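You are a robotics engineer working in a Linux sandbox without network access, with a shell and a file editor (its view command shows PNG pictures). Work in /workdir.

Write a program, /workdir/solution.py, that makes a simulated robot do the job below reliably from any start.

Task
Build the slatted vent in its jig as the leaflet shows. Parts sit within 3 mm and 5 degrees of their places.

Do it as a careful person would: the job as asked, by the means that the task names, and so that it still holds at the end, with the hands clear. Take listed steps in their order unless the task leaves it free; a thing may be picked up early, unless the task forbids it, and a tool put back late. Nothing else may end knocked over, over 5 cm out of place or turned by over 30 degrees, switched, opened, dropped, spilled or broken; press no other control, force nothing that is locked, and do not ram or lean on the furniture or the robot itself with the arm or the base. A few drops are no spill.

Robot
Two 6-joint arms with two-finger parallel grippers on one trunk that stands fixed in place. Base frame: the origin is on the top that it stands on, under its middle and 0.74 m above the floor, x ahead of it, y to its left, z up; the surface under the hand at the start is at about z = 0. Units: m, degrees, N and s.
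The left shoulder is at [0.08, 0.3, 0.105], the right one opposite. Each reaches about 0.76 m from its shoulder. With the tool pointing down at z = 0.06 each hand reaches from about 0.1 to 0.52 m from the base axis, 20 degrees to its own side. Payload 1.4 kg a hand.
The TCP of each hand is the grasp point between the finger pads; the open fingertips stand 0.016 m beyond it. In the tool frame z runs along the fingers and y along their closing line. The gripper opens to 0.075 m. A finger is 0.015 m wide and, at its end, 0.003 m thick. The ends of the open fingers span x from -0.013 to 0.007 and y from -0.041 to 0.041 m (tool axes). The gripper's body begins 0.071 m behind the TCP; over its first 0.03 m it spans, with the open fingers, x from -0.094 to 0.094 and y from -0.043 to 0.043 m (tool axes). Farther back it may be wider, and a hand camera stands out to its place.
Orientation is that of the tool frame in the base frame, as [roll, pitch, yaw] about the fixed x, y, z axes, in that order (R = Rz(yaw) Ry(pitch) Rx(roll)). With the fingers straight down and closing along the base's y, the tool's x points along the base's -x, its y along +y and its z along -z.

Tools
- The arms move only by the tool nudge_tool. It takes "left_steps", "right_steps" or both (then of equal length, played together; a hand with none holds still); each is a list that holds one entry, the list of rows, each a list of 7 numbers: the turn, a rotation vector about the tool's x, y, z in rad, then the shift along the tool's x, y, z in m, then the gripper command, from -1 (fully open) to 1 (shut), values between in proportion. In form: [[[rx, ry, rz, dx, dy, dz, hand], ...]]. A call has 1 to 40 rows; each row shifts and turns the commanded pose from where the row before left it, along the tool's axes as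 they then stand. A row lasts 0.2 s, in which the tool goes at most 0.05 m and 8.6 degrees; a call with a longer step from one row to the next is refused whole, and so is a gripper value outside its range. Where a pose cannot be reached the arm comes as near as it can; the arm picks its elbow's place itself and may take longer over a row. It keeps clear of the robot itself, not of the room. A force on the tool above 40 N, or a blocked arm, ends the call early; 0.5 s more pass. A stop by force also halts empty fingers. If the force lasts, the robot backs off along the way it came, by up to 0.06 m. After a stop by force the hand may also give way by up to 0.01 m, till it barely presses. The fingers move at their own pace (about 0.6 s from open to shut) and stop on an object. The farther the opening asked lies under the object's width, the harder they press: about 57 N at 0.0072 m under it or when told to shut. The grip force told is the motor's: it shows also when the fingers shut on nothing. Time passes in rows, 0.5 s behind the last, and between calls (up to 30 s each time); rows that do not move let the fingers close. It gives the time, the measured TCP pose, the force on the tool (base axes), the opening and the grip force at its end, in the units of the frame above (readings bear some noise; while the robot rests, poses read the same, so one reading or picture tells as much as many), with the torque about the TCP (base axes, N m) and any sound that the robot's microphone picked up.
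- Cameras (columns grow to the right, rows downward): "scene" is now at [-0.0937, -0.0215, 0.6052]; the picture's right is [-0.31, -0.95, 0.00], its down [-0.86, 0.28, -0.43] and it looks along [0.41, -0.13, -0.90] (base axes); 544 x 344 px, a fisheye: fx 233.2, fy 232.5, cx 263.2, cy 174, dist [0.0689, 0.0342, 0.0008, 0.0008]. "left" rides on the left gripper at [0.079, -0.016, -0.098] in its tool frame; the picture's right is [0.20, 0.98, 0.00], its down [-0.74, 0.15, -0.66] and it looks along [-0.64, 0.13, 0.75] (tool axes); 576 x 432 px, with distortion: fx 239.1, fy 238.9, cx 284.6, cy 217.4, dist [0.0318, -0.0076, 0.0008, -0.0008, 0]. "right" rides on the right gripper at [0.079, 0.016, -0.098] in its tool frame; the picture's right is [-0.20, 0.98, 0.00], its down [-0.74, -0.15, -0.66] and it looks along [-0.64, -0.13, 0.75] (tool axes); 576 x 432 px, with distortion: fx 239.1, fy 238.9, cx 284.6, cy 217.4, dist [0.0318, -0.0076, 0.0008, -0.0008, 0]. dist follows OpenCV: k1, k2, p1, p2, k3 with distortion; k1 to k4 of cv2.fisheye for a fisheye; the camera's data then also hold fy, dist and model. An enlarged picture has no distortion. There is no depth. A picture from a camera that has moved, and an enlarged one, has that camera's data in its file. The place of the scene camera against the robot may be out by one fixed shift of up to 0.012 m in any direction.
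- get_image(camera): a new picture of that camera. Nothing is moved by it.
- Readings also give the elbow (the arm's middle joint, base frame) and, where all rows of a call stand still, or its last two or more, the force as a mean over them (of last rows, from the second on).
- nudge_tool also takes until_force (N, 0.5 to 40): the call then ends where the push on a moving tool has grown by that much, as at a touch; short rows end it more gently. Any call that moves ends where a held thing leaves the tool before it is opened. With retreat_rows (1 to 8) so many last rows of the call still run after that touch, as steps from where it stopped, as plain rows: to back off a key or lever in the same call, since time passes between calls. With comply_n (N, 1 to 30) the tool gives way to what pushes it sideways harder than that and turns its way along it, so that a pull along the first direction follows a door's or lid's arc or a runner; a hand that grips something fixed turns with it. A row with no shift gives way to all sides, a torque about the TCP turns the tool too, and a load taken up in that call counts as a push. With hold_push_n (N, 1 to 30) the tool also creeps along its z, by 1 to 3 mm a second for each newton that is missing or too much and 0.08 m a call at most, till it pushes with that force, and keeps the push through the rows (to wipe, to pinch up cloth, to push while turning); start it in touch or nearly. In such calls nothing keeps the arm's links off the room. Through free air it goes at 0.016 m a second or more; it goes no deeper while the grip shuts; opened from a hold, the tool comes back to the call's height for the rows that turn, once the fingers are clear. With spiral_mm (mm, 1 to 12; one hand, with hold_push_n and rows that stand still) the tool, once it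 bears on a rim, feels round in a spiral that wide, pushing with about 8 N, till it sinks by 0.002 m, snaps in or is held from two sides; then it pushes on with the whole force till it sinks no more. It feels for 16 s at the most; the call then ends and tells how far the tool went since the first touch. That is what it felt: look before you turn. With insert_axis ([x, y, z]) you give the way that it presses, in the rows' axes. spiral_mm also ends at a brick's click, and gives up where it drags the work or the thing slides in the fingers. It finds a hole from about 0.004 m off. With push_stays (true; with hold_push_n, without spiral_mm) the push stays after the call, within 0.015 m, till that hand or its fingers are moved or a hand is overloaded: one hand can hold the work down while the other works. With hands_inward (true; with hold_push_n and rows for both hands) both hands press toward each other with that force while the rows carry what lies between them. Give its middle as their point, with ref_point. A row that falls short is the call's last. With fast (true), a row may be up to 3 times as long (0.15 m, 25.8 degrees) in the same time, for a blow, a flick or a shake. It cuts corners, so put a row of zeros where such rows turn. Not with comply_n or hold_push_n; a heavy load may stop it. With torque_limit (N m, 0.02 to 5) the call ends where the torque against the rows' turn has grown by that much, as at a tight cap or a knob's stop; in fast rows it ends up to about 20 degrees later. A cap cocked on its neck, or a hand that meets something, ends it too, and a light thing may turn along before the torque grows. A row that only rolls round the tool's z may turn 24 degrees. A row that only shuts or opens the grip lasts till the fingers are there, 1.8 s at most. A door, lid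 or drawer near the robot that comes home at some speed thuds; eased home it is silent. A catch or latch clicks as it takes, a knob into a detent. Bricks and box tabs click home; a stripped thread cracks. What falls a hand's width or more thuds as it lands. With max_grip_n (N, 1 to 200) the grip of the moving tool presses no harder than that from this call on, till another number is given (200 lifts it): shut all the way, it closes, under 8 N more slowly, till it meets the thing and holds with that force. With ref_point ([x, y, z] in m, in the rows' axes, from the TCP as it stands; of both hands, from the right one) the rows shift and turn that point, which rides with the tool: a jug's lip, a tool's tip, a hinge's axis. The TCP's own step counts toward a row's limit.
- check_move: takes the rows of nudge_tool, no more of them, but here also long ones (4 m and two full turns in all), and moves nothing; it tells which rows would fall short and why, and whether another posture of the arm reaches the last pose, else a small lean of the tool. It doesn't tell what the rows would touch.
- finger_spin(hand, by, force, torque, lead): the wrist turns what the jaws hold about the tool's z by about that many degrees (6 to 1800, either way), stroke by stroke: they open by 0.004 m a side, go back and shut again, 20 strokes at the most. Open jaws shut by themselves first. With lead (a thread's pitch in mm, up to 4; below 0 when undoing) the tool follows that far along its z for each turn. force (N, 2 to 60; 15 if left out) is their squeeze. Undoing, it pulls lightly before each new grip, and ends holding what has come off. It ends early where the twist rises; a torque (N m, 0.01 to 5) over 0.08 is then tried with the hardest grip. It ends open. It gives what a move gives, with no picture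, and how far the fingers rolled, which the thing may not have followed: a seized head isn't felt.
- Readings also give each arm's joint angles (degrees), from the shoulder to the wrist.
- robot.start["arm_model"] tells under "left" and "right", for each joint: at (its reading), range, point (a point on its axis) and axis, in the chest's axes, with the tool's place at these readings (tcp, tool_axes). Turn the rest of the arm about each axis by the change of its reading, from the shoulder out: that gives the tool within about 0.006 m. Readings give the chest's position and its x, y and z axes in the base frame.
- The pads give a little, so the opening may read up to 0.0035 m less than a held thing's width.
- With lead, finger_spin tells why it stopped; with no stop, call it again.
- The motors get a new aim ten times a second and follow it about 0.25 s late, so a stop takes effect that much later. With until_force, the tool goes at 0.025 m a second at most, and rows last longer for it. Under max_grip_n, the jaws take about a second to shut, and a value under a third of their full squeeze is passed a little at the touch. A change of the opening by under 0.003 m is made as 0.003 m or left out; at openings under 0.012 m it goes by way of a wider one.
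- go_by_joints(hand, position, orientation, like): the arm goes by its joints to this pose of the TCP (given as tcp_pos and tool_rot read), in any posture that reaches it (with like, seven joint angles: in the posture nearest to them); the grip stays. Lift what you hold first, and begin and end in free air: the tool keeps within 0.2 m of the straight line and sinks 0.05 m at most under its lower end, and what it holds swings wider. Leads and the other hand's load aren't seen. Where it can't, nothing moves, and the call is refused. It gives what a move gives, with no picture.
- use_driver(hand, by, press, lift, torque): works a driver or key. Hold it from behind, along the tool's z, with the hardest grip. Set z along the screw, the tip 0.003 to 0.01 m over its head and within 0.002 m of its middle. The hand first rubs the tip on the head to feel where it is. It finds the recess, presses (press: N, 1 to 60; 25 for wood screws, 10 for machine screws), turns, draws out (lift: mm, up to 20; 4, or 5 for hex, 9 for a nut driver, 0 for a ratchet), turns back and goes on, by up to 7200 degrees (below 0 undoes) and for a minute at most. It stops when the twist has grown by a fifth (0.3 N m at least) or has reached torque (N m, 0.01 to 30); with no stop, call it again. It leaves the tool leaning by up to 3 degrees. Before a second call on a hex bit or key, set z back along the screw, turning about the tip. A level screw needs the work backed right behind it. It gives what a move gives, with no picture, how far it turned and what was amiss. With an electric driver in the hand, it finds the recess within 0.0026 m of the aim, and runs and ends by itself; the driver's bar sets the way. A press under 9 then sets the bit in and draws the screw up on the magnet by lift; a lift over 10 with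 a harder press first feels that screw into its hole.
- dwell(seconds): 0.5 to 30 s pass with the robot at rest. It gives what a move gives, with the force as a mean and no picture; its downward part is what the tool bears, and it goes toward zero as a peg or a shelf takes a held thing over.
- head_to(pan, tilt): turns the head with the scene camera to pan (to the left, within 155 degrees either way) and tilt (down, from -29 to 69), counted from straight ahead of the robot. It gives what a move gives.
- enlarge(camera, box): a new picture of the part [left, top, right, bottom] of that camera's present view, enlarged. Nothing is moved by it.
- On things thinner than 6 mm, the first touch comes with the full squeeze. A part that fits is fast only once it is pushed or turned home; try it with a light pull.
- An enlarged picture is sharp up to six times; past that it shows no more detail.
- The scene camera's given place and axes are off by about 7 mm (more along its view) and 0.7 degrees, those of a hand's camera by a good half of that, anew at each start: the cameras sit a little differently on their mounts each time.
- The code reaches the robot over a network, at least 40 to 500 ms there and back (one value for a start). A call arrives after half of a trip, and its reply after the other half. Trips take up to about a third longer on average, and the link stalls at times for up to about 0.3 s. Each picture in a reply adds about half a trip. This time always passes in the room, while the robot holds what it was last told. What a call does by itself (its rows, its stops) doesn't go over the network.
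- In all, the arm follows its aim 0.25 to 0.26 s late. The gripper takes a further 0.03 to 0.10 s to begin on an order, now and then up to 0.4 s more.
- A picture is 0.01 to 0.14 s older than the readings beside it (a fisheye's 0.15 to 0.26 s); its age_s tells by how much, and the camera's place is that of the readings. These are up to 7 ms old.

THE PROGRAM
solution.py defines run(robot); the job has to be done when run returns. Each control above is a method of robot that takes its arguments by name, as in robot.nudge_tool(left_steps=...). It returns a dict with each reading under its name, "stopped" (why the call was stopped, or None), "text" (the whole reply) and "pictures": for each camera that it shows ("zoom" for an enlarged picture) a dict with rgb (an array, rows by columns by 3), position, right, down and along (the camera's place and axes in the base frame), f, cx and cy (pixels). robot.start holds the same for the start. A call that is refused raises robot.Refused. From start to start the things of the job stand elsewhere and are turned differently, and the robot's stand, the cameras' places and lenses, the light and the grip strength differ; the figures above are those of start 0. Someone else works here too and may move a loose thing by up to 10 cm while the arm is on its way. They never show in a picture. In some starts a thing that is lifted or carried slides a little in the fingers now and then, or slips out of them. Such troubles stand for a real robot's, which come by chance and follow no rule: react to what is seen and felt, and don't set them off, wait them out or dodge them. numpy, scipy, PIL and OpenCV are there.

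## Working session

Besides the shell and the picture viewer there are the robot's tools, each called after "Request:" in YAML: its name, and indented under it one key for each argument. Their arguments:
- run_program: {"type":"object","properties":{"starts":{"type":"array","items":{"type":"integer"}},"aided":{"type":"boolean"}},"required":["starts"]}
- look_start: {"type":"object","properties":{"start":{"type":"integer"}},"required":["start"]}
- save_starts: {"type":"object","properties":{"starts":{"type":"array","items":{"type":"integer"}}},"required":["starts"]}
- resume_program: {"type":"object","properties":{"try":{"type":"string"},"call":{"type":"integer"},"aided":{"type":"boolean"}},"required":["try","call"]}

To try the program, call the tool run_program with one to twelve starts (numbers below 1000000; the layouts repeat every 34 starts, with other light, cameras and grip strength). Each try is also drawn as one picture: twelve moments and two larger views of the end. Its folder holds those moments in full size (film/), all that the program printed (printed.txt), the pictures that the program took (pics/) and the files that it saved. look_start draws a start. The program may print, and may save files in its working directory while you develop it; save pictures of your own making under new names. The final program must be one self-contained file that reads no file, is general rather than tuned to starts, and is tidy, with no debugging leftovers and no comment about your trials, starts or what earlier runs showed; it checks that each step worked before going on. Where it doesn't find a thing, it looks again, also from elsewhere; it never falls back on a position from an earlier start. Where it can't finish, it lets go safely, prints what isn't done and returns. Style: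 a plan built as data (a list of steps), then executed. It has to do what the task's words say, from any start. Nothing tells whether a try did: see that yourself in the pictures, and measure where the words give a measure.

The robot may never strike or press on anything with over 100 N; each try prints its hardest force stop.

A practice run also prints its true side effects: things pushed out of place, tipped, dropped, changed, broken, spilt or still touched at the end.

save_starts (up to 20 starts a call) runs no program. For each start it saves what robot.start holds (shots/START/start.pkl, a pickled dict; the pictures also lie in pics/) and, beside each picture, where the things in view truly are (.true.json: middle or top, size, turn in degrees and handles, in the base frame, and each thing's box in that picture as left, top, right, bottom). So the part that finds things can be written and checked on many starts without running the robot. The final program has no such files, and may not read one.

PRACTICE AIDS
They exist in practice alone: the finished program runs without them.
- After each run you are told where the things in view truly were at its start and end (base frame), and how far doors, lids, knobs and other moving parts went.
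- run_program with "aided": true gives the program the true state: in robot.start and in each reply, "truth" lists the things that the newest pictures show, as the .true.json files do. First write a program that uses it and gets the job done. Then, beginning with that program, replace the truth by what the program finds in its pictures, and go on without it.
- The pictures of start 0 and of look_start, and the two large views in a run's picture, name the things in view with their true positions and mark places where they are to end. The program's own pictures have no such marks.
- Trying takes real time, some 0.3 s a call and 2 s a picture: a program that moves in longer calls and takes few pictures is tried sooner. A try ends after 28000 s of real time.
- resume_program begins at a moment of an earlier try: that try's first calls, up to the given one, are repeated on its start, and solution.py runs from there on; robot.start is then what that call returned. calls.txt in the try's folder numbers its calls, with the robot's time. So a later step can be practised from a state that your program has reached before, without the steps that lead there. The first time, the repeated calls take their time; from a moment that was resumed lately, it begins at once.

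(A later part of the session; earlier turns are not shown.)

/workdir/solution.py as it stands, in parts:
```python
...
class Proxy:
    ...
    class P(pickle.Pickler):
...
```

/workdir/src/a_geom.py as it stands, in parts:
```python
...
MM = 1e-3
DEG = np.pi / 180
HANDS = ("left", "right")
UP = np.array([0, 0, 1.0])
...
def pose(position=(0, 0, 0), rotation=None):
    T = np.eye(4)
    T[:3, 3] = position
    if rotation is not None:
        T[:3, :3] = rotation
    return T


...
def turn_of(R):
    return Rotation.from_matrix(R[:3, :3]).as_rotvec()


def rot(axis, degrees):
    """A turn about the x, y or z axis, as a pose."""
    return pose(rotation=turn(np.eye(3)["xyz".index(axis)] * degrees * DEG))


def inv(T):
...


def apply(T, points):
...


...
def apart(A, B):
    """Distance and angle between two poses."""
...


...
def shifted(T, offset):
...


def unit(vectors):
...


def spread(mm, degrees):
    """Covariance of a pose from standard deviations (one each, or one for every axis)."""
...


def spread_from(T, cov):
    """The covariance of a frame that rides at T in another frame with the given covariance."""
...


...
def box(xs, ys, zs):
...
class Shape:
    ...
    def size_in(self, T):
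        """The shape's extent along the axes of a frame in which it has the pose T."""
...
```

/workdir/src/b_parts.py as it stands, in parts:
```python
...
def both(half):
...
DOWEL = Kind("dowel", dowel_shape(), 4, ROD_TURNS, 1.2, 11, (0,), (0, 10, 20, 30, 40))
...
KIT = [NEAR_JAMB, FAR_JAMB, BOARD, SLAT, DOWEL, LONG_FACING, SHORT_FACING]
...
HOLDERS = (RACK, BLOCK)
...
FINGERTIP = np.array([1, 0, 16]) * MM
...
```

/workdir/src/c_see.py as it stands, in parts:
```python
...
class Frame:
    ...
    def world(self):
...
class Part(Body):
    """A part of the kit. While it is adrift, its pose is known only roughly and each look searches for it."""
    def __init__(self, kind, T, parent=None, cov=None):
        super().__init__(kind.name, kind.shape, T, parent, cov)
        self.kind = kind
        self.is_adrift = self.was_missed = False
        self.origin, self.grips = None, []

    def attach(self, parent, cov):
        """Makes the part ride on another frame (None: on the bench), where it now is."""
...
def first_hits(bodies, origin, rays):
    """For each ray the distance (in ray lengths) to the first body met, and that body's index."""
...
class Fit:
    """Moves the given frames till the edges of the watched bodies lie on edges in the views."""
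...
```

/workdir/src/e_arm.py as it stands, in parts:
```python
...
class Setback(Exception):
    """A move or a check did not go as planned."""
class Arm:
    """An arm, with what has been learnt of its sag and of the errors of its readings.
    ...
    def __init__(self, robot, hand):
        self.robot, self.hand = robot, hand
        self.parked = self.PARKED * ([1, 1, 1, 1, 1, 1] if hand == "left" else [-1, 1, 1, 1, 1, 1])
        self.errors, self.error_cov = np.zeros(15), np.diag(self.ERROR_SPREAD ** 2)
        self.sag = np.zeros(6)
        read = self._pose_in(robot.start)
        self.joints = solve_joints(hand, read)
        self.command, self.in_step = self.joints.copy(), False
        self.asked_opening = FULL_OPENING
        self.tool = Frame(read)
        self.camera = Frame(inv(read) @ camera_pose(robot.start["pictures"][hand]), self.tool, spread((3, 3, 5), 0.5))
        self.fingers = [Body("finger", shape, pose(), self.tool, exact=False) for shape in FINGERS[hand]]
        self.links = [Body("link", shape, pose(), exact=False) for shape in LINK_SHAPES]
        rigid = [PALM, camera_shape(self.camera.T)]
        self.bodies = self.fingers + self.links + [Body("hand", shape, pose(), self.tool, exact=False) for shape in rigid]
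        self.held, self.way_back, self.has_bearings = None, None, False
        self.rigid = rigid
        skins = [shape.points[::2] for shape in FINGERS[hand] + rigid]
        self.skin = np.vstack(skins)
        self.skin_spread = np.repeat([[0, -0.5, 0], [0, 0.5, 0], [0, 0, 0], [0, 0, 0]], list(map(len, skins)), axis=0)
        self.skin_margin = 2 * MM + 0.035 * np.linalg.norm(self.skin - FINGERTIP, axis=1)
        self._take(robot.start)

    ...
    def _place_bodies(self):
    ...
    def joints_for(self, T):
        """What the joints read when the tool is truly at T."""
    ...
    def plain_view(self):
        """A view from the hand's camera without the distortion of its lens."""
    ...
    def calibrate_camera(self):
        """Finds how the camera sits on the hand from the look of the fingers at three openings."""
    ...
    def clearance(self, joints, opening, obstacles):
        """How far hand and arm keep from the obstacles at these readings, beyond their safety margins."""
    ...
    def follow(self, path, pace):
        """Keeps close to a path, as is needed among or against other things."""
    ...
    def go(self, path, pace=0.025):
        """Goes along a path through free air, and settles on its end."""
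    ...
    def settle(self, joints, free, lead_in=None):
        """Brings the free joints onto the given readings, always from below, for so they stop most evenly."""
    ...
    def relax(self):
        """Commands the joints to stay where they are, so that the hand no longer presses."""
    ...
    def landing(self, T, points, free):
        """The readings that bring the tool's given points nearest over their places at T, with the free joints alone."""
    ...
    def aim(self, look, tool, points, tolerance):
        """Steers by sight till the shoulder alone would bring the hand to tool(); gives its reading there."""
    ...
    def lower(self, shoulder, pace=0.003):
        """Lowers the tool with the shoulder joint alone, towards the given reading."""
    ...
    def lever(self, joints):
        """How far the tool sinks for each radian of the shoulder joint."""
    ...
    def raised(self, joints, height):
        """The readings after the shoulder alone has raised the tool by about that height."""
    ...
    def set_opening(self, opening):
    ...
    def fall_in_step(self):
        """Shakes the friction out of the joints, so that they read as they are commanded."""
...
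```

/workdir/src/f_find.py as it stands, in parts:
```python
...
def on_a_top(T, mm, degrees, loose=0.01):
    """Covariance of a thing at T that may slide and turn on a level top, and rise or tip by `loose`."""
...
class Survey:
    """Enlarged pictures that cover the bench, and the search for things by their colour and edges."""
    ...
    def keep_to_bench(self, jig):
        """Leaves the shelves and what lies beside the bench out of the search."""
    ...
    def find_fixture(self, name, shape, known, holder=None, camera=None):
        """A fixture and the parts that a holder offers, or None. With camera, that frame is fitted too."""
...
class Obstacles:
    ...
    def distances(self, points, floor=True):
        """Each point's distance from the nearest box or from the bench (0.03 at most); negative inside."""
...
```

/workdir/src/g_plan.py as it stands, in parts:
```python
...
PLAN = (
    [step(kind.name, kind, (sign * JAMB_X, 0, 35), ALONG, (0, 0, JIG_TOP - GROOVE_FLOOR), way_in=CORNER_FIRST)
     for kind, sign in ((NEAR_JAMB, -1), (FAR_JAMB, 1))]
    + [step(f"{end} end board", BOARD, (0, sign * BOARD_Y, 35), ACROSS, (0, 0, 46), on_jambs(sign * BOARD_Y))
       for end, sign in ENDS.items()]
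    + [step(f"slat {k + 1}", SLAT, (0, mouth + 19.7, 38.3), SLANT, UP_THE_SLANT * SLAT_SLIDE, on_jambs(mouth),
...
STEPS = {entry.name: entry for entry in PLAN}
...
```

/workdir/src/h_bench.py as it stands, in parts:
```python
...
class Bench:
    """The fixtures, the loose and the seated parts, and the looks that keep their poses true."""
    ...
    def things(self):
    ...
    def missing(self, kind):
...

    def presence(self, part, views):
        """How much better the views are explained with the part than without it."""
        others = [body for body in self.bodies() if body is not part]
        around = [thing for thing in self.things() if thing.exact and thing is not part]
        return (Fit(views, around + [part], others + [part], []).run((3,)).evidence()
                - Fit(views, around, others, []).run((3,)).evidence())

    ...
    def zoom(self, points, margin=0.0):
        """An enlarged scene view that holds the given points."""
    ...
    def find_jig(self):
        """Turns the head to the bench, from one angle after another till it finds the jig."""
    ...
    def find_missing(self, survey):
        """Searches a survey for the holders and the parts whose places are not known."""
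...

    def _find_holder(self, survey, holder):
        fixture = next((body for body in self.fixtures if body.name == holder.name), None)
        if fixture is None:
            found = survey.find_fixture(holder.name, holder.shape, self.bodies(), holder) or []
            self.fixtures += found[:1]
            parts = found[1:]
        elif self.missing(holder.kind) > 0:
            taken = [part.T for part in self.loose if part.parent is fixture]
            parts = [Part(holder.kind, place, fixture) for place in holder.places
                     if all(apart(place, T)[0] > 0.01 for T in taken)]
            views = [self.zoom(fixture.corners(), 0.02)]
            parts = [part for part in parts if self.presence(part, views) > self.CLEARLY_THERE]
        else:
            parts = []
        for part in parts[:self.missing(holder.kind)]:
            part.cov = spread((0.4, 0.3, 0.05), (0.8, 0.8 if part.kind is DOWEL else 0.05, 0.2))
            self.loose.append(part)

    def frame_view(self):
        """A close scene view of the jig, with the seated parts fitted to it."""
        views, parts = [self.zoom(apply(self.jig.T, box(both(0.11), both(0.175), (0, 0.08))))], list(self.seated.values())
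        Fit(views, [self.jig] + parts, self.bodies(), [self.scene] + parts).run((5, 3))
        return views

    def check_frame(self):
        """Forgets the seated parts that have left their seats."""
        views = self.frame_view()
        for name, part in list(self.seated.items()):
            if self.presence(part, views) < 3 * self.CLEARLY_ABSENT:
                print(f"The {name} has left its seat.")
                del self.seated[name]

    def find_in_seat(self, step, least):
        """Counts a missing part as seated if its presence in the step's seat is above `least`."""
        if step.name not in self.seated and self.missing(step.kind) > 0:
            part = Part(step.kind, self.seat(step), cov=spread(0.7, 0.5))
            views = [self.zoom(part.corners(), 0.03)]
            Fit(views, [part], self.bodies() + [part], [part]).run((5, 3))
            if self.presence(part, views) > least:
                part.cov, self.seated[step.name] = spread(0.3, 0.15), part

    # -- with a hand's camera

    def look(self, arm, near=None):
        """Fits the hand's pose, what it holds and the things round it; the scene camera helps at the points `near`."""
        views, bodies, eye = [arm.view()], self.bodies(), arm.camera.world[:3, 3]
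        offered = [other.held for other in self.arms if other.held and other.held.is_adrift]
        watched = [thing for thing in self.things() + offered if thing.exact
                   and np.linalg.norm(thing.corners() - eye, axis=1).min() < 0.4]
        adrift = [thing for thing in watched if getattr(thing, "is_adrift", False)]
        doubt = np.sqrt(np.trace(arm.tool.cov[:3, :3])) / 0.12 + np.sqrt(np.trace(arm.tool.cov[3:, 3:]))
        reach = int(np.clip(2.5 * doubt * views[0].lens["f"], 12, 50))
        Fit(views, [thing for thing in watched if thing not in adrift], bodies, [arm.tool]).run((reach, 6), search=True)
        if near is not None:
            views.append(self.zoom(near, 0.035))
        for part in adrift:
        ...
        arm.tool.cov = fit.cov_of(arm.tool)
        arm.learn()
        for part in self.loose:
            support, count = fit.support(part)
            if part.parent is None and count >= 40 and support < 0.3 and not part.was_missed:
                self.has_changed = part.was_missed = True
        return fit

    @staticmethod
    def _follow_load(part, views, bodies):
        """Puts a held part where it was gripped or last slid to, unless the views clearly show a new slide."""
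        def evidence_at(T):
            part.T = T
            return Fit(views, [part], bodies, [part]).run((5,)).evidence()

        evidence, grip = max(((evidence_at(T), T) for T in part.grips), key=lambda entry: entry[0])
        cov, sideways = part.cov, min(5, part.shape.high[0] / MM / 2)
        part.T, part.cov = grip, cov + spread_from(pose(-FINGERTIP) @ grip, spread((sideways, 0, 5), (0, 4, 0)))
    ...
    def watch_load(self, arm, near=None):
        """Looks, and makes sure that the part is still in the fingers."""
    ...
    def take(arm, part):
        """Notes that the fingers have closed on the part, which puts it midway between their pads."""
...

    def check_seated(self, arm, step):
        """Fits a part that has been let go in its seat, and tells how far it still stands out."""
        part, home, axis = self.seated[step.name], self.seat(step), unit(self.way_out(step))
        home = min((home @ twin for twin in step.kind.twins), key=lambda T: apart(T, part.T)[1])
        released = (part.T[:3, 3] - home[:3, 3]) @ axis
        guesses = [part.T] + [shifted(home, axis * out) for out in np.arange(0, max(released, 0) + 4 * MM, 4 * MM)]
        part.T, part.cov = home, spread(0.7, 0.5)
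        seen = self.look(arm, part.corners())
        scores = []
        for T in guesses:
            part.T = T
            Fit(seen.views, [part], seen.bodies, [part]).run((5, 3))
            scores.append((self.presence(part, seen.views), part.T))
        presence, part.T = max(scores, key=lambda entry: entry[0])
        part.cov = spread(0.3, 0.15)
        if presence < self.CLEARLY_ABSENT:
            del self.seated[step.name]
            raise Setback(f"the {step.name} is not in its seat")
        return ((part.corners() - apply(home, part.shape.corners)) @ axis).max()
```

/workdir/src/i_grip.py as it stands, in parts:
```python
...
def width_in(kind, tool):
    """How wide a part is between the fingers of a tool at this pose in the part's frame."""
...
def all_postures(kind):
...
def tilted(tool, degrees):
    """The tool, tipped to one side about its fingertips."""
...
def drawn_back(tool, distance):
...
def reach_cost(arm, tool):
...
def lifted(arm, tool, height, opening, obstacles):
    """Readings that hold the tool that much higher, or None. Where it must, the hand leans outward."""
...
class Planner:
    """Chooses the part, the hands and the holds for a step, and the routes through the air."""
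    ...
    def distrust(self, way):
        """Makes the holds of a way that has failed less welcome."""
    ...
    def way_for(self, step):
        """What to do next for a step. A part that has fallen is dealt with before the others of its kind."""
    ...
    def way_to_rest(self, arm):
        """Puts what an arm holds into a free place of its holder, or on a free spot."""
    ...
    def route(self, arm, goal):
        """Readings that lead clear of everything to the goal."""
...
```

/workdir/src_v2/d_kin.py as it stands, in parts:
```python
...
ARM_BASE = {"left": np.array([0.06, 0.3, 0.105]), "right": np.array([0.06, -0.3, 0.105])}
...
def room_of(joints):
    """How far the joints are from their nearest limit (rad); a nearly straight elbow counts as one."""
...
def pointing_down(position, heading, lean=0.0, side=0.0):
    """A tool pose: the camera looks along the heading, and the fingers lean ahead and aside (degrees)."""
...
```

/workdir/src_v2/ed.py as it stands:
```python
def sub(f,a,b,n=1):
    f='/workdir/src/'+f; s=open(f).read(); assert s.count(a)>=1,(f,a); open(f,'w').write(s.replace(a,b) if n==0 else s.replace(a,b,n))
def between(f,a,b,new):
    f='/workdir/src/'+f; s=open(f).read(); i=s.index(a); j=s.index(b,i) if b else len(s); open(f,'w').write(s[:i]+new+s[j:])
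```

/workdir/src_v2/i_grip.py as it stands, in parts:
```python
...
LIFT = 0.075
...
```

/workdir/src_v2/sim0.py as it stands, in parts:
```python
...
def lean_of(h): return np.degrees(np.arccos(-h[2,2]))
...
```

```bash
cd /workdir; cat > src/j_do.py <<'EOF'


# ---------------------------------------------------------------- working a held part into its seat

class Seating:
    """Brings the part that an arm holds from above its seat down into it."""

    GAP = 7 * MM
    PUSHES = ((2, None), (4, None), (5, "shift"), (6, "wiggle"), (5, "shift"), (8, "wiggle"), (7, "shift"), (10, "wiggle"))

    def __init__(self, bench, step, stand):
        self.bench, self.step, self.stand, self.arm, self.part = bench, step, stand, stand.arm, stand.arm.held
        way_out = bench.way_out(step)
        self.axis, self.slide = unit(way_out), np.linalg.norm(way_out)
        heights = apply(bench.seat(step) @ stand.twin, self.part.shape.corners) @ self.axis
        self.lowest = self.part.shape.corners[heights < heights.min() + 0.3 * MM]

    def underside(self):
        """The corners of the part that go in first, in the tool's frame."""
        return apply(self.part.T, self.lowest)

    def tool(self, way=pose()):
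        return self.bench.seat(self.step) @ way @ self.stand.twin @ inv(self.part.T)

    def tool_out(self, out, aside=0):
        return shifted(self.tool(), self.axis * out + aside)

    def entry(self):
        return self.tool(self.step.way_in[0])

    def look(self):
        self.bench.watch_load(self.arm, apply(self.entry(), self.underside()))

    def still_out(self):
        corners = self.underside()
        return (apply(self.arm.tool.T, corners) - apply(self.tool(), corners))[:, 2].max() / self.axis[2]

    def has_entered(self):
        return self.still_out() < self.slide - 2.2 * MM

    def wiggle(self, size, aside=0):
        arm = self.arm
        arm.wiggle(arm.landing(self.tool_out(self.still_out(), aside), self.underside(), arm.SHOULDER | arm.FINE)[0], size)

    def enter(self):
        """Sets the part on the mouth of its guides and works it in; tells whether it has entered."""
        arm = self.arm
        arm.go([arm.raised(arm.joints_for(self.entry()), self.GAP)], pace=0.01)
        arm.settle(arm.landing(self.entry(), self.underside(), arm.SHOULDER | arm.FINE)[0], arm.FINE)
        shoulder = arm.aim(self.look, self.entry, self.underside, self.step.kind.play * MM / 2)
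        arm.way_back = self.axis
        arm.lower(shoulder + 7 * MM / arm.lever(arm.joints))
        if len(self.step.way_in) > 1:
            arm.follow([arm.joints_for(self.tool(way)) for way in self.step.way_in[1:]], pace=0.002)
        self.look()
        for size in (0.7, 1.3):
            if not self.has_entered():
                self.wiggle(size)
                arm.lower(arm.joints[1] + 2 * MM / arm.lever(arm.joints))
                self.look()
        return self.has_entered()

    def push_home(self):
        """Pushes the part home, or nearly. Where one end hangs, it eases off and shifts the part towards the other."""
        arm, short = self.arm, self.stand.short
        for count, (push, remedy) in enumerate(self.PUSHES):
            aside = self.bench.jig.T[:3, :3] @ self.step.nestle
            if remedy == "shift":
                along = self.part.world[:3, 0]
                aside += 2.5 * MM * along * (-np.sign(along[2]) if abs(along[2]) > 0.6 * DEG else (-1) ** (count // 2))
                arm.relax()
            if remedy == "shift" or (count == 0 and aside.any()):
                arm.follow(arm.line(self.tool_out(self.still_out() + 0.7 * MM, aside)), pace=0.002)
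            arm.follow(arm.line(self.tool_out(short - push * MM, aside)), pace=0.005)
            if remedy == "wiggle":
                self.wiggle(0.7, aside)
            self.look()
            if self.still_out() < 1.2 * short + 2.5 * MM:
                return True
        return self.still_out() < short + 7.5 * MM

    def back_out(self):
        self.arm.follow(self.arm.line(self.tool_out(self.slide + 3 * MM)), pace=0.004)
        self.arm.way_back = None

    def run(self):
        for _ in range(4):
            if self.enter() and self.push_home():
                return
            self.back_out()
        raise Setback(f"the {self.step.name} does not go in")


# ---------------------------------------------------------------- doing the job

class Builder:
    """Carries out the steps of the plan, and sets right what goes wrong."""

    # Poses of the left hand from the jig (x, y, z, heading, lean); the right hand's are their mirror images.
    BEARINGS = ((0, 0.1, 0.17, -20, 18), (0.02, 0.04, 0.12, -70, 18))
    LOOKOUTS = ((0.11, 0.12, 0.16, -90, -15), (-0.07, 0.12, 0.16, -90, -15), (0.04, 0.28, 0.17, 0, -10),
                (-0.03, 0.38, 0.17, 70, -15))
    TURNS_FOR_A_STEP = 14

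    def __init__(self, robot):
        self.troubles = (Setback, robot.Refused, np.linalg.LinAlgError)
        self.arms = [Arm(robot, hand) for hand in HANDS]
        self.bench = Bench(robot, self.arms)
        self.planner = Planner(self.bench)
        self.turns = Counter()

    def prepare(self):
        for arm in self.arms:
            arm.calibrate_camera()
            arm.go([arm.raised(arm.joints, 0.1), arm.parked])
            arm.fall_in_step()
        self.bench.find_jig()
        for arm, place in itertools.product(self.arms, self.BEARINGS):
            self.look_from(arm, *place)

    # -- getting about

    def travel(self, arm, goal):
        if goal is None:
            raise Setback(f"the {arm.hand} arm has no room above its goal")
        arm.go(self.planner.route(arm, goal), pace=0.03 if arm.held else 0.04)

    def withdraw(self, arm, distance):
        """Takes the hand back the way it came in, and a little up."""
        tool = shifted(arm.tool.T, arm.way_back * distance)
        line = arm.line(tool) if room_of(arm.joints_for(tool)) > DEG else [arm.raised(arm.joints, distance)]
        rise = lifted(arm, tool, 0.015, arm.opening, self.planner.obstacles())
        arm.way_back = None
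        arm.follow(line + [arm.raised(line[-1], 0.015) if rise is None else rise], pace=0.008)

    def park(self, but=None):
        for arm in sorted(self.arms, key=lambda arm: arm.held is not None):
            if arm is not but and not arm.is_parked:
                self.travel(arm, arm.parked)
            if arm is not but and not arm.in_step:
                arm.fall_in_step()

    def look_from(self, arm, x, y, z, heading, lean):
        side = np.sign(ARM_BASE[arm.hand][1])
        tool = pointing_down(apply(self.bench.jig.T, (x, side * y, z)), side * heading, lean)
        if reach_cost(arm, tool) < np.inf and arm.clearance(arm.joints_for(tool), arm.opening, self.planner.obstacles()) > 0.01:
            self.park(but=arm)
            self.travel(arm, arm.joints_for(tool))
            self.bench.look(arm)

    def search(self):
        """Looks over the bench with the scene camera and then, while parts are missing, with the hands' cameras."""
        self.park()
        self.bench.survey()
        for arm, place in itertools.product(self.arms, self.LOOKOUTS):
            if any(self.bench.missing(kind) > 0 for kind in KIT):
                self.look_from(arm, *place)
                self.bench.survey_by_hand(arm)

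    def approach(self, part, stand, sink=0.0):
        """Steers the fingers by sight to their stand at a part, from above."""
        arm = stand.arm
        tips = FINGERTIP + box(both(0.015), both(stand.opening / 2), [0])

        def tool():
            return tilted(part.world @ stand.hold.tool, stand.tilt)

        def look():
            support, count = self.bench.look(arm).support(part)
            if part in self.bench.loose and part.parent is None and count >= 15 and support < 0.3:
                self.bench.loose.remove(part)
                raise Setback(f"the {part.name} is not where it was")
            if self.bench.has_changed:
                raise Setback("a part has been moved")

        self.park(but=arm)
        arm.asked_opening = stand.opening
        self.travel(arm, lifted(arm, tool(), LIFT, stand.opening, self.planner.obstacles()))
        look()
        arm.go([arm.raised(arm.joints_for(tool()), part.kind.grip_depth * MM + 0.012)])
        shoulder = arm.aim(look, tool, lambda: tips, 1.5 * MM)
        arm.way_back = UP
        for _ in range(3):
            arm.lower(shoulder + sink / arm.lever(arm.joints))
            look()
            shoulder = arm.landing(tool(), tips, arm.SHOULDER)[0][1]
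            if (shoulder - arm.joints[1]) * arm.lever(arm.joints) < 1.5 * MM - sink:
                break

    @staticmethod
    def close_on(part, stand):
        stand.arm.set_opening(0)
        return -4 * MM < stand.arm.opening - width_in(part.kind, stand.hold.tool) < 2.5 * MM

    @staticmethod
    def let_go(arm, opening):
        """Opens the fingers without strain in the arm."""
        arm.relax()
        arm.set_opening(opening)
        arm.held = None

    # -- the legs of a way

    def pick(self, part, stand):
        arm, is_thin = stand.arm, part.shape.size_in(part.world)[2] < 0.01
        part.T = part.T @ stand.twin
        self.approach(part, stand, sink=2 * MM * is_thin)
        has_closed = self.close_on(part, stand)
        self.bench.loose.remove(part)
        if not has_closed:
            raise Setback(f"the fingers did not close on the {part.name}")
        self.bench.take(arm, part)
        self.bench.watch_load(arm)
        obstacles, start = self.planner.obstacles(), arm.tool.T.copy()
        rise = [lifted(arm, start, height, arm.opening, obstacles) for height in (0.008, 0.016, 0.03, 0.05, LIFT)]
        arm.follow([joints for joints in rise if joints is not None] or [arm.raised(arm.joints, LIFT)], pace=0.012)
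        arm.way_back = None
        self.bench.watch_load(arm)

    def seat(self, step, stand):
        arm, part, bench = stand.arm, stand.arm.held, self.bench
        seating = Seating(bench, step, stand)
        self.park(but=arm)
        self.travel(arm, lifted(arm, seating.entry(), LIFT / 2, arm.opening, self.planner.obstacles()))
        bench.watch_load(arm)
        seating.run()
        self.let_go(arm, stand.opening)
        part.attach(None, spread(1, 1))
        if step.name in STEPS:
            bench.seated[step.name] = part
        else:
            part.T = bench.seat(step) @ stand.twin
            part.cov, part.was_missed = on_a_top(part.T, 2, 1, 0.05), False
            bench.loose.append(part)
        self.withdraw(arm, (part.kind.grip_depth + 8) * MM)
        if step.name in STEPS:
            bench.check_seated(arm, step)
        else:
            bench.look(arm)

    def hand_over(self, place, giver, stand):
        arm, part, bench = stand.arm, giver.held, self.bench
        hold, clear = stand.twin @ stand.hold.tool, (part.kind.grip_depth + 14) * MM
        self.travel(giver, giver.joints_for(place @ inv(part.T)))
        bench.watch_load(giver)
        grip, grip_cov = part.T, part.cov
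        part.is_adrift, part.cov = True, grip_cov + spread_from(grip, giver.tool.cov) + spread(3, 1.5)
        arm.asked_opening = stand.opening
        self.travel(arm, arm.joints_for(drawn_back(part.world @ hold, Planner.RUN_UP)))
        arm.way_back = -arm.tool.T[:3, 2]
        for back in (clear, clear, clear / 2, 0, 0):
            support, count = bench.look(arm).support(part)
            if support < 0.3 or not giver.has_load:
                raise Setback(f"the {part.name} is not to be seen in the {giver.hand} hand")
            arm.follow(arm.line(drawn_back(part.world @ hold, back)), pace=0.005)
        bench.look(arm)
        if not self.close_on(part, stand):
            raise Setback(f"the fingers did not close on the {part.name}")
        part.T = part.T @ stand.twin
        bench.take(arm, part)
        arm.way_back, giver.way_back = None, -giver.tool.T[:3, 2]
        self.let_go(giver, giver.opening + 0.02)
        self.withdraw(giver, Planner.RUN_UP)
        bench.watch_load(arm)

    def push(self, part, stand, shift):
        arm, bench = stand.arm, self.bench
        step = next((STEPS[name] for name, seated in bench.seated.items() if seated is part), None)
        self.approach(part, stand)
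        arm.follow(arm.line(shifted(arm.tool.T, shift)), pace=0.005)
        if step:
            part.presses += 1
            arm.wiggle(arm.joints, 0.5)
        else:
            part.T, bench.has_changed = shifted(part.T, unit(shift) * Planner.RAKE), True
        arm.way_back = unit(2 * UP - unit(shift))
        self.withdraw(arm, 0.025)
        if step:
            bench.check_seated(arm, step)

    def carry_out(self, way):
        actions = {Pick: self.pick, Seat: self.seat, HandOver: self.hand_over, Push: self.push}
        try:
            for leg in way.legs:
                actions[type(leg)](*leg)
        except Setback:
            self.planner.distrust(way)
            raise

    # -- after a setback

    def free_hands(self):
        """Draws the hands back, puts down what they hold, and parks them."""
        for arm in self.arms:
            if not arm.is_parked:
                arm.relax()
            if arm.has_load:
                arm.held.is_adrift = False
            else:
                arm.held = None
                arm.set_opening(max(arm.opening + 10 * MM, arm.asked_opening) if arm.asked_opening == 0 else arm.asked_opening)
            if arm.way_back is not None:
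                self.withdraw(arm, 0.06 if arm.held else 0.035)
        for arm in self.arms:
            if arm.held:
                self.carry_out(self.planner.way_to_rest(arm))
        self.park()

    def recover(self, step):
        """Frees the hands, and finds out anew where everything is."""
        self.free_hands()
        self.bench.check_frame()
        self.bench.find_in_seat(step, Bench.CLEARLY_THERE)
        self.search()
        self.bench.find_in_seat(step, Bench.CLEARLY_ABSENT / 2)

    # -- the steps

    def undone(self):
        return [step for step in PLAN if not self.bench.is_home(step)]

    def advance(self, step):
        """Brings a part to the step's seat, or nearer to it."""
        bench, part = self.bench, self.bench.seated.get(step.name)
        if part and part.presses >= 3:
            bench.loose.append(bench.seated.pop(step.name))
            part.presses, part.is_adrift = 0, True
        if bench.has_changed or bench.missing(step.kind) > 0:
            self.search()
        self.carry_out(self.planner.way_for(step))
        if not self.undone():
            self.park()
            bench.check_frame()

    def attempt(self, action, *arguments):
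        """Tells whether the action went through without a setback."""
        try:
            action(*arguments)
            return True
        except self.troubles as trouble:
            print(f"Setback: {trouble}.")
            return False

    def build(self):
        """Works at the first step that is not done, till all are done or one has had all its turns."""
        while (steps := self.undone()) and self.turns[steps[0].name] < self.TURNS_FOR_A_STEP:
            self.turns[steps[0].name] += 1
            if not self.attempt(self.advance, steps[0]):
                any(self.attempt(self.recover, steps[0]) for _ in range(3))


def run(robot):
    builder = Builder(robot)
    if builder.attempt(builder.prepare) or builder.bench.jig:
        builder.build()
        any(builder.attempt(builder.free_hands) for _ in range(3))
    undone = ", ".join(step.name for step in builder.undone())
    print(f"Not done: {undone}." if undone else "The vent is built.")
EOF
cat > /tmp/e.py <<'EOF'
exec(open('/workdir/src/ed.py').read())
sub('c_see.py','self.origin, self.grips = None, []','self.grips, self.stand_out, self.presses = [], 0.0, 0')
sub('e_arm.py','self.held, self.way_back, self.has_bearings = None, None, False\n        self.rigid = rigid','self.held, self.way_back, self.rigid = None, None, rigid')
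sub('h_bench.py','''    def presence(self, part, views):''','''    def is_home(self, step):
        part = self.seated.get(step.name)
        return part is not None and part.stand_out < (3 if part.presses < 3 else 4.5) * MM

    def free_places(self, kind):
        """The poses at which the kind's holder, if it has one, can take a part."""
        places = [fixture.T @ place for holder in HOLDERS for fixture in self.fixtures for place in holder.places
                  if holder.kind is kind and fixture.name == holder.name]
        return [T for T in places if all(apart(T, part.world)[0] > 0.015 for part in self.loose)]

    def presence(self, part, views):''')
between('h_bench.py','    def _find_holder(','    def frame_view','''    def _find_holder(self, survey, holder):
        fixture = next((body for body in self.fixtures if body.name == holder.name), None)
        if fixture is None:
            found = survey.find_fixture(holder.name, holder.shape, self.bodies(), holder) or []
            self.fixtures += found[:1]
            parts = found[1:]
        elif self.missing(holder.kind) > 0:
            views = [self.zoom(fixture.corners(), 0.02)]
            parts = [Part(holder.kind, inv(fixture.T) @ T, fixture) for T in self.free_places(holder.kind)]
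            parts = [part for part in parts if self.presence(part, views) > self.CLEARLY_THERE]
        else:
            parts = []
        for part in parts[:self.missing(holder.kind)]:
            part.cov = spread((0.4, 0.3, 0.05), (0.8, 0.8 if part.kind is DOWEL else 0.05, 0.2))
            self.loose.append(part)

''')
between('h_bench.py','    def frame_view','    # -- with a hand','''    def check_frame(self):
        """Forgets the seated parts that have left their seats."""
        views, parts = [self.zoom(apply(self.jig.T, box(both(0.11), both(0.175), (0, 0.08))))], list(self.seated.values())
        Fit(views, [self.jig] + parts, self.bodies(), [self.scene] + parts).run((5, 3))
        for name, part in list(self.seated.items()):
            if self.presence(part, views) < 3 * self.CLEARLY_ABSENT:
                print(f"The {name} has left its seat.")
                del self.seated[name]

    def find_in_seat(self, step, least):
        """Counts a missing part as seated if its presence in the step's guides is above `least`."""
        if step.name not in self.seated and self.missing(step.kind) > 0:
            part = Part(step.kind, shifted(self.seat(step), self.way_out(step) * 0.8))
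            if self._fit_in_guides(part, step, [self.zoom(part.corners(), 0.04)]) > least:
                self.seated[step.name] = part

    def _fit_in_guides(self, part, step, views):
        """Fits a part somewhere between where it is thought to be and the step's seat; gives its presence there."""
        home, axis = self.seat(step), unit(self.way_out(step))
        home = min((home @ twin for twin in step.kind.twins), key=lambda T: apart(T, part.T)[1])
        farthest = max((part.T[:3, 3] - home[:3, 3]) @ axis, 0)
        bodies, scores = [body for body in self.bodies() if body is not part] + [part], []
        for T in [part.T] + [shifted(home, axis * out) for out in np.arange(0, farthest + 4 * MM, 4 * MM)]:
            part.T, part.cov = T, spread(0.7, 0.5)
            Fit(views, [part], bodies, [part]).run((5, 3))
            scores.append((self.presence(part, views), part.T))
        presence, part.T = max(scores, key=lambda entry: entry[0])
        part.cov, part.stand_out = spread(0.3, 0.15), ((part.corners() - apply(home, part.shape.corners)) @ axis).max()
        return presence

''')
between('h_bench.py','    def check_seated',None,'''    def check_seated(self, arm, step):
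        """Makes sure that a part which has been let go is in its seat, and finds how far it still stands out."""
        part = self.seated[step.name]
        released = part.T
        part.T = min((self.seat(step) @ twin for twin in step.kind.twins), key=lambda T: apart(T, released)[1])
        part.cov = spread(0.7, 0.5)
        views = self.look(arm, part.corners()).views
        part.T = released
        if self._fit_in_guides(part, step, views) < self.CLEARLY_ABSENT:
            del self.seated[step.name]
            raise Setback(f"the {step.name} is not in its seat")
''')
sub('h_bench.py','''    @staticmethod
    def _follow_load''','''    def survey_by_hand(self, arm):
        survey = Survey([arm.plain_view()])
        survey.keep_to_bench(self.jig)
        self.find_missing(survey)

    @staticmethod
    def _follow_load''')
EOF
python3 /tmp/e.py
cat > /tmp/e.py <<'EOF'
exec(open('/workdir/src/ed.py').read())
between('sim0.py','def lean_of',None,'''def lean_of(h): return np.degrees(np.arccos(-h[2,2]))
def play(B,P,st):
    """plays a step's ways on the model; returns a tag"""
    tag=''
    for _ in range(6):
        try: w=P.way_for(st)
        except Setback as e: return tag+'FAIL[%s %s]'%(st.name,[(p.world[:2,3]*1e3).round().tolist() for p in B.loose if p.kind is st.kind])
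        for leg in w.legs:
            s=leg.stand
            for a in B.arms: a.joints=a.parked+(a is s.arm)*0.3*np.eye(6)[5]; a._place_bodies()
            if type(leg) is Pick: part=leg.part; B.loose.remove(part); part.parent=s.arm.tool; part.T=inv(s.hold.tool); s.arm.held=part; tag+=s.arm.hand[0]
            if type(leg) is HandOver: part=leg.giver.held; leg.giver.held=None; part.parent=s.arm.tool; part.T=inv(s.hold.tool); s.arm.held=part; tag+='=>%s(%.1f)'%(s.arm.hand[0],w.cost)
            if type(leg) is Push: leg.part.T=shifted(leg.part.T,unit(leg.shift)*P.RAKE); tag+='rake%s%s(%.1f)>'%(s.arm.hand[0],(unit(leg.shift)[:2]).round(1),w.cost)
            if type(leg) is Seat:
                part=s.arm.held; s.arm.held=None; part.parent=None; part.is_adrift=False; part.T=B.seat(leg.step)@s.twin
                if leg.step is st: B.seated[st.name]=part; return tag+'%.1f'%w.cost+(':s%.0f'%(s.short*1e3) if s.short else '')
                B.loose.append(part); tag+='(%.0f,%.0f,%.0f|%.1f)>'%(part.T[0,3]*1e3,part.T[1,3]*1e3,turn_of(part.T)[2]/DEG,w.cost)
    return tag+'LOOP'
if __name__=='__main__':
  for n in map(int,sys.argv[1:]):
    B,y0=world(n); P=Planner(B); out=[]; t=time.time()
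    for st in PLAN:
        parts=[p for p in B.loose if p.kind is st.kind]
        if not parts: out.append('unseen'); B.seated[st.name]=Part(st.kind,B.seat(st)); continue
        out.append(play(B,P,st))
        if st.name not in B.seated: B.loose.remove(parts[0]); B.seated[st.name]=Part(st.kind,B.seat(st))
    print(n,y0,'%.0fs'%(time.time()-t),' '.join(out),flush=True)
''')
EOF
python3 /tmp/e.py; export OMP_NUM_THREADS=1 OPENBLAS_NUM_THREADS=1; (timeout 550 python3 src/sim0.py 17 1 11 0 2 3 5 6 7 8 > /tmp/a.txt 2>&1 &  timeout 550 python3 src/sim0.py 18 9 4 10 12 13 14 15 16 19 > /tmp/b.txt 2>&1; wait); cat /tmp/a.txt /tmp/b.txt
```

```text
17 0 7s l0.4 l0.5 l0.2 l2.8 r0.4 r0.0 r0.0 r0.0 r0.0 r3.7:s30 r1.4 r2.0 r0.0 r0.0 l1.3 l1.6 r2.5 raker[-1. -0.](1.9)>r0.9
1 0 20s l0.4 l0.5 l0.0 l2.5 r0.4 r0.0 r0.0 r0.0 r0.0 r3.7:s30 r1.4 r2.0 r0.0 r0.0 l1.3 l1.6 r2.5 r(455,-250,-60|3.3)>r0.9
11 0 2s l0.4 l0.5 l0.1 l2.9 r0.4 r0.0 r0.0 r0.0 r0.0 r3.7:s30 r1.4 r2.0 r0.0 r0.0 l1.3 l1.6 r2.5 r3.6:s4
0 0 3s l(312,0,60|0.3)>l0.0 l0.5 l0.0 r2.7 r0.0 r0.0 r0.0 r0.0 r0.0 r3.7:s30 r1.4 r2.0 r0.0 r0.0 l1.3 l1.6 r2.5 r0.9
2 -0.1 1s l0.9 l1.5 r0.9 r1.7 r0.0 r0.0 r0.0 r0.0 r0.0 r3.7:s30 r0.0 r1.1 r0.0 r0.0 l2.0 l2.5 r1.5 r0.9
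3 0 2s l0.4 l0.5 l0.0 l2.8 r0.4 r0.0 r0.0 r0.0 r0.0 r3.7:s30 r1.4 r2.0 r0.0 r0.0 l1.3 l1.6 r2.5 r0.9
5 0 2s l0.4 l0.5 l0.3 l2.2 r0.4 r0.0 r0.0 r0.0 r0.0 r3.7:s30 r1.4 r2.0 r0.0 r0.0 l1.3 l1.6 r2.5 r0.9
6 -0.05 2s r2.6 l1.4 r1.7 r2.2 r0.0 r0.0 r0.0 r0.0 r0.0 r3.7:s30 r0.7 r1.5 r0.0 r0.0 l1.6 l2.0 r2.4 r0.9
7 0 1s l0.4 l0.5 l0.5 l2.2 r0.4 r0.0 r0.0 r0.0 r0.0 r3.7:s30 r1.4 r2.0 r0.0 r0.0 l1.3 l1.6 r2.5 unseen
8 0 2s l0.4 l0.5 l0.2 l2.2 r0.4 r0.0 r0.0 r0.0 r0.0 r3.7:s30 r1.4 r2.0 r0.0 r0.0 l1.3 l1.6 r3.2 r0.9
18 -0.05 7s l0.4 l1.0 l0.7 r3.1 r0.0 r0.0 r0.0 r0.0 r0.0 r3.7:s30 r0.7 r1.5 r0.0 r0.0 l1.6 l2.0 r2.4 raker[-1.  -0.1](1.9)>r0.9
9 0 8s l0.6 l0.5 l0.3 l2.5 r0.4 r0.0 r0.0 r0.0 r0.0 r3.7:s30 r1.4 r2.0 r0.0 r0.0 l1.3 l1.6 r2.5 r4.6
4 -0.1 2s l0.9 r1.9 r1.0 r2.8 r0.0 r0.0 r0.0 r0.0 r0.0 r3.7:s30 r0.0 r1.1 r0.0 r0.0 l2.0 l2.5 r1.5 r4.0
10 -0.05 1s l0.4 l1.0 l0.1 r2.2 r0.0 r0.0 r0.0 r0.0 r0.0 r3.7:s30 r0.7 r1.5 r0.0 r0.0 l1.6 l2.0 r2.4 r0.9
12 -0.1 1s l0.9 r1.1 r1.5 r2.3 r0.0 r0.0 r0.0 r0.0 r0.0 r3.7:s30 r0.0 r1.1 r0.0 r0.0 l2.0 l2.5 r1.5 r1.1
13 0 1s l0.4 l0.5 l0.0 l2.2 r0.4 r0.0 r0.0 r0.0 r0.0 r3.7:s30 r1.4 r2.0 r0.0 r0.0 l1.3 l1.6 r2.6 r1.1
14 0 2s l0.4 l0.5 l0.3 l1.5 r0.4 r0.0 r0.0 r0.0 r0.0 r3.7:s30 r1.4 r2.0 r0.0 r0.0 l1.3 l1.6 r2.5 r4.0:s4
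15 0 1s l0.4 l0.5 l0.1 l1.5 r0.4 r0.0 r0.0 r0.0 r0.0 r3.7:s30 r1.4 r2.0 r0.0 r0.0 l1.3 l1.6 r2.5 r0.9
16 0.05 47s l0.4 l(230,350,135|0.4)>l0.9 l0.2 l1.6 r0.4 r0.0 r0.0 r0.0 r0.0 r3.7:s30 l1.4 l1.5 r0.4 r0.3 l1.3 l1.2 r(155,-100,105|2.7)>l1.3 r1.3
19 -0.05 2s l0.9 l1.0 l1.5 r3.5 r0.0 r0.0 r0.0 r0.0 r0.0 r3.7:s30 r0.7 r1.5 r0.0 r0.0 l1.6 l2.0 r2.4 r0.9
```

```bash
cd /workdir; cat > /tmp/f1.py <<'EOF'
__name__='x'
exec(open('/workdir/src/sim0.py').read())
rng=np.random.default_rng(int(sys.argv[1]))
for name in sys.argv[2:]:
  for trial in range(4):
    n=int(rng.choice([3,5,10,12,13,15])); B,y0=world(n); P=Planner(B)
    for st in PLAN:
        if st.name==name: break
        p=[p for p in B.loose if p.kind is st.kind][0]; B.loose.remove(p); B.seated[st.name]=Part(st.kind,B.seat(st))
    p=[p for p in B.loose if p.kind is st.kind][0]; B.loose.remove(p)
    ps=[q for q in all_postures(st.kind) if q[2,2]<0.9 and not('facing' in name and abs(q[2,2])<.1)]
    po=ps[rng.integers(len(ps))]; size=st.kind.shape.size_in(po)
    for _ in range(3000):
        s=rng.random(); c=p.world[:2,3]*s+(1-s)*B.seat(st)[:2,3]+rng.normal(size=2)*0.03
        T=pose((*c,0))@rot('z',rng.random()*360)
        g=apply(T,box(np.linspace(-size[0]/2,size[0]/2,30),np.linspace(-size[1]/2,size[1]/2,5),[0]))
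        tops=1-np.minimum(first_hits([b for b in B.things() if b.exact],np.r_[c,1.0],g-np.r_[c,1.0])[0],1)
        h=tops.max(); sup=g[tops>h-1e-3]
        if h<0.059 and np.linalg.norm(sup[:,:2].mean(0)-c)<0.01 and P.obstacles().distances(g+UP*(h+0.003),floor=False).min()>0: break
    q=Part(st.kind,shifted(T,UP*(h+size[2]/2))@po); q.is_adrift=True; B.loose.append(q)
    t=time.time(); tag=play(B,P,st)
    print(name,n,(q.T[:3,3]*0+np.r_[c-(0,y0),h])*1e3,po[2,:3].round(),tag,'USED' if B.seated.get(st.name) is q else 'other','%.0fs'%(time.time()-t),flush=True)
EOF
export OMP_NUM_THREADS=1 OPENBLAS_NUM_THREADS=1; (timeout 550 python3 /tmp/f1.py 1 "near jamb" "left end board" "slat 2" "near left dowel" "near long facing" > /tmp/a.txt 2>&1 &  timeout 550 python3 /tmp/f1.py 2 "far jamb" "right end board" "slat 6" "far right dowel" "right short facing" > /tmp/b.txt 2>&1; wait); cat /tmp/a.txt /tmp/b.txt
```

```text
near jamb 10 [289.75 279.83  46.  ] [ 0. -1.  0.] l=>r(1.1)0.0 USED 0s
near jamb 10 [313.39   0.74  18.  ] [ 0. -1. -0.] r=>l(1.4)0.0 USED 0s
near jamb 15 [335.35 262.42  46.  ] [-0.  0. -1.] l=>r(0.5)0.0 USED 0s
near jamb 13 [258.98   9.19  18.  ] [0. 1. 0.] l=>r(1.4)0.0 USED 0s
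left end board 12 [295.3  120.95  18.  ] [0. 1. 0.] r=>l(1.2)0.0 USED 1s
left end board 12 [322.25  87.49  18.  ] [0. 1. 0.] r=>l(1.5)0.5 USED 1s
left end board 3 [334.83  99.65  18.  ] [0. 1. 0.] l=>r(2.5)0.5 USED 1s
left end board 5 [375.4   54.12  58.  ] [0. 1. 0.] r=>l(1.6)0.0 USED 0s
slat 2 5 [ 327.22 -131.44   58.  ] [0. 1. 0.] l=>r(2.8)0.0 USED 1s
slat 2 3 [ 263.76 -225.84   15.7 ] [0. 1. 0.] l=>r(2.9)0.0 USED 1s
slat 2 10 [ 325.99 -114.77   58.  ] [0. 1. 0.] l=>r(3.7)0.0 USED 0s
slat 2 15 [372.87 -72.56  58.  ] [0. 1. 0.] l=>r(3.3)0.0 USED 1s
near left dowel 13 [444.67   2.83   0.  ] [-1.  0.  0.] r=>l(2.5)0.0 USED 1s
near left dowel 5 [449.15  56.58   0.  ] [-1.  0.  0.] r=>l(2.3)0.0 USED 1s
near left dowel 5 [264.02 120.36  58.  ] [-1.  0.  0.] r=>l(1.9)0.0 USED 0s
near left dowel 12 [296.16  73.49  56.57] [-1.  0.  0.] l=>r(0.2)0.0 USED 1s
near long facing 10 [379.65 202.25   0.  ] [ 0.  0. -1.] l=>r(2.1)0.2:s2 USED 1s
near long facing 10 [384.7  320.41   0.  ] [ 0.  0. -1.] l=>r(1.4)0.2:s2 USED 0s
near long facing 15 [279.96 392.23   0.  ] [ 0.  0. -1.] l=>r(1.4)0.2:s2 USED 0s
near long facing 10 [418.24 303.56   0.  ] [ 0.  0. -1.] l=>r(1.4)0.2:s2 USED 0s
far jamb 15 [373.76 229.32   0.  ] [-0.  0. -1.] l=>r(0.5)0.0 USED 0s
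far jamb 13 [437.03  75.2   46.  ] [ 0. -1.  0.] l=>r(1.8)0.0 USED 0s
far jamb 13 [309.83 260.17   0.  ] [ 0. -1. -0.] l=>r(1.4)0.8 USED 0s
far jamb 15 [420.89 236.1    0.  ] [-0.  0. -1.] l=>r(0.5)0.0 USED 0s
right end board 13 [384.09  10.78  58.  ] [0. 1. 0.] l=>r(0.3)0.0 USED 1s
right end board 12 [ 308.51 -108.13   18.  ] [0. 1. 0.] r=>l(0.9)(130,200,60|0.0)>r1.8 USED 2s
right end board 15 [481.46  97.21   0.  ] [0. 1. 0.] l=>r(2.2)0.0 USED 1s
right end board 15 [512.85  55.46   0.  ] [0. 1. 0.] r=>l(3.4)0.5 USED 1s
slat 6 5 [ 323.64 -373.12   15.7 ] [0. 1. 0.] r=>l(1.5)FAIL[slat 6 []] other 1s
slat 6 12 [ 280.   -337.49   15.7 ] [0. 1. 0.] r=>l(1.5)FAIL[slat 6 []] other 1s
slat 6 5 [ 301.05 -321.31   15.7 ] [0. 1. 0.] r=>l(1.5)FAIL[slat 6 []] other 1s
slat 6 10 [ 306.51 -274.04   15.7 ] [0. 1. 0.] r=>l(1.5)FAIL[slat 6 []] other 1s
far right dowel 15 [ 400.69 -163.37   18.  ] [-1.  0.  0.] r=>l(1.1)0.0 USED 1s
far right dowel 3 [ 464.43 -166.21   14.  ] [-1.  0.  0.] r=>l(1.1)0.0 USED 0s
far right dowel 15 [ 402.82 -160.9    18.  ] [-1.  0.  0.] r=>l(1.1)0.0 USED 1s
far right dowel 13 [ 459.49 -112.23   14.  ] [-1.  0.  0.] r=>l(1.0)0.0 USED 1s
right short facing 3 [ 492.61 -228.48    0.  ] [ 0.  0. -1.] r=>l(1.7)0.6 USED 1s
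right short facing 15 [ 422.05 -328.86    0.  ] [ 0.  0. -1.] r=>l(1.3)0.6 USED 1s
right short facing 12 [ 453.83 -366.79    0.  ] [ 0.  0. -1.] r=>l(1.6)(155,250,90|0.2)>r2.6 USED 1s
right short facing 5 [ 458.72 -274.12    0.  ] [ 0.  0. -1.] r=>l(1.3)0.6 USED 0s
```

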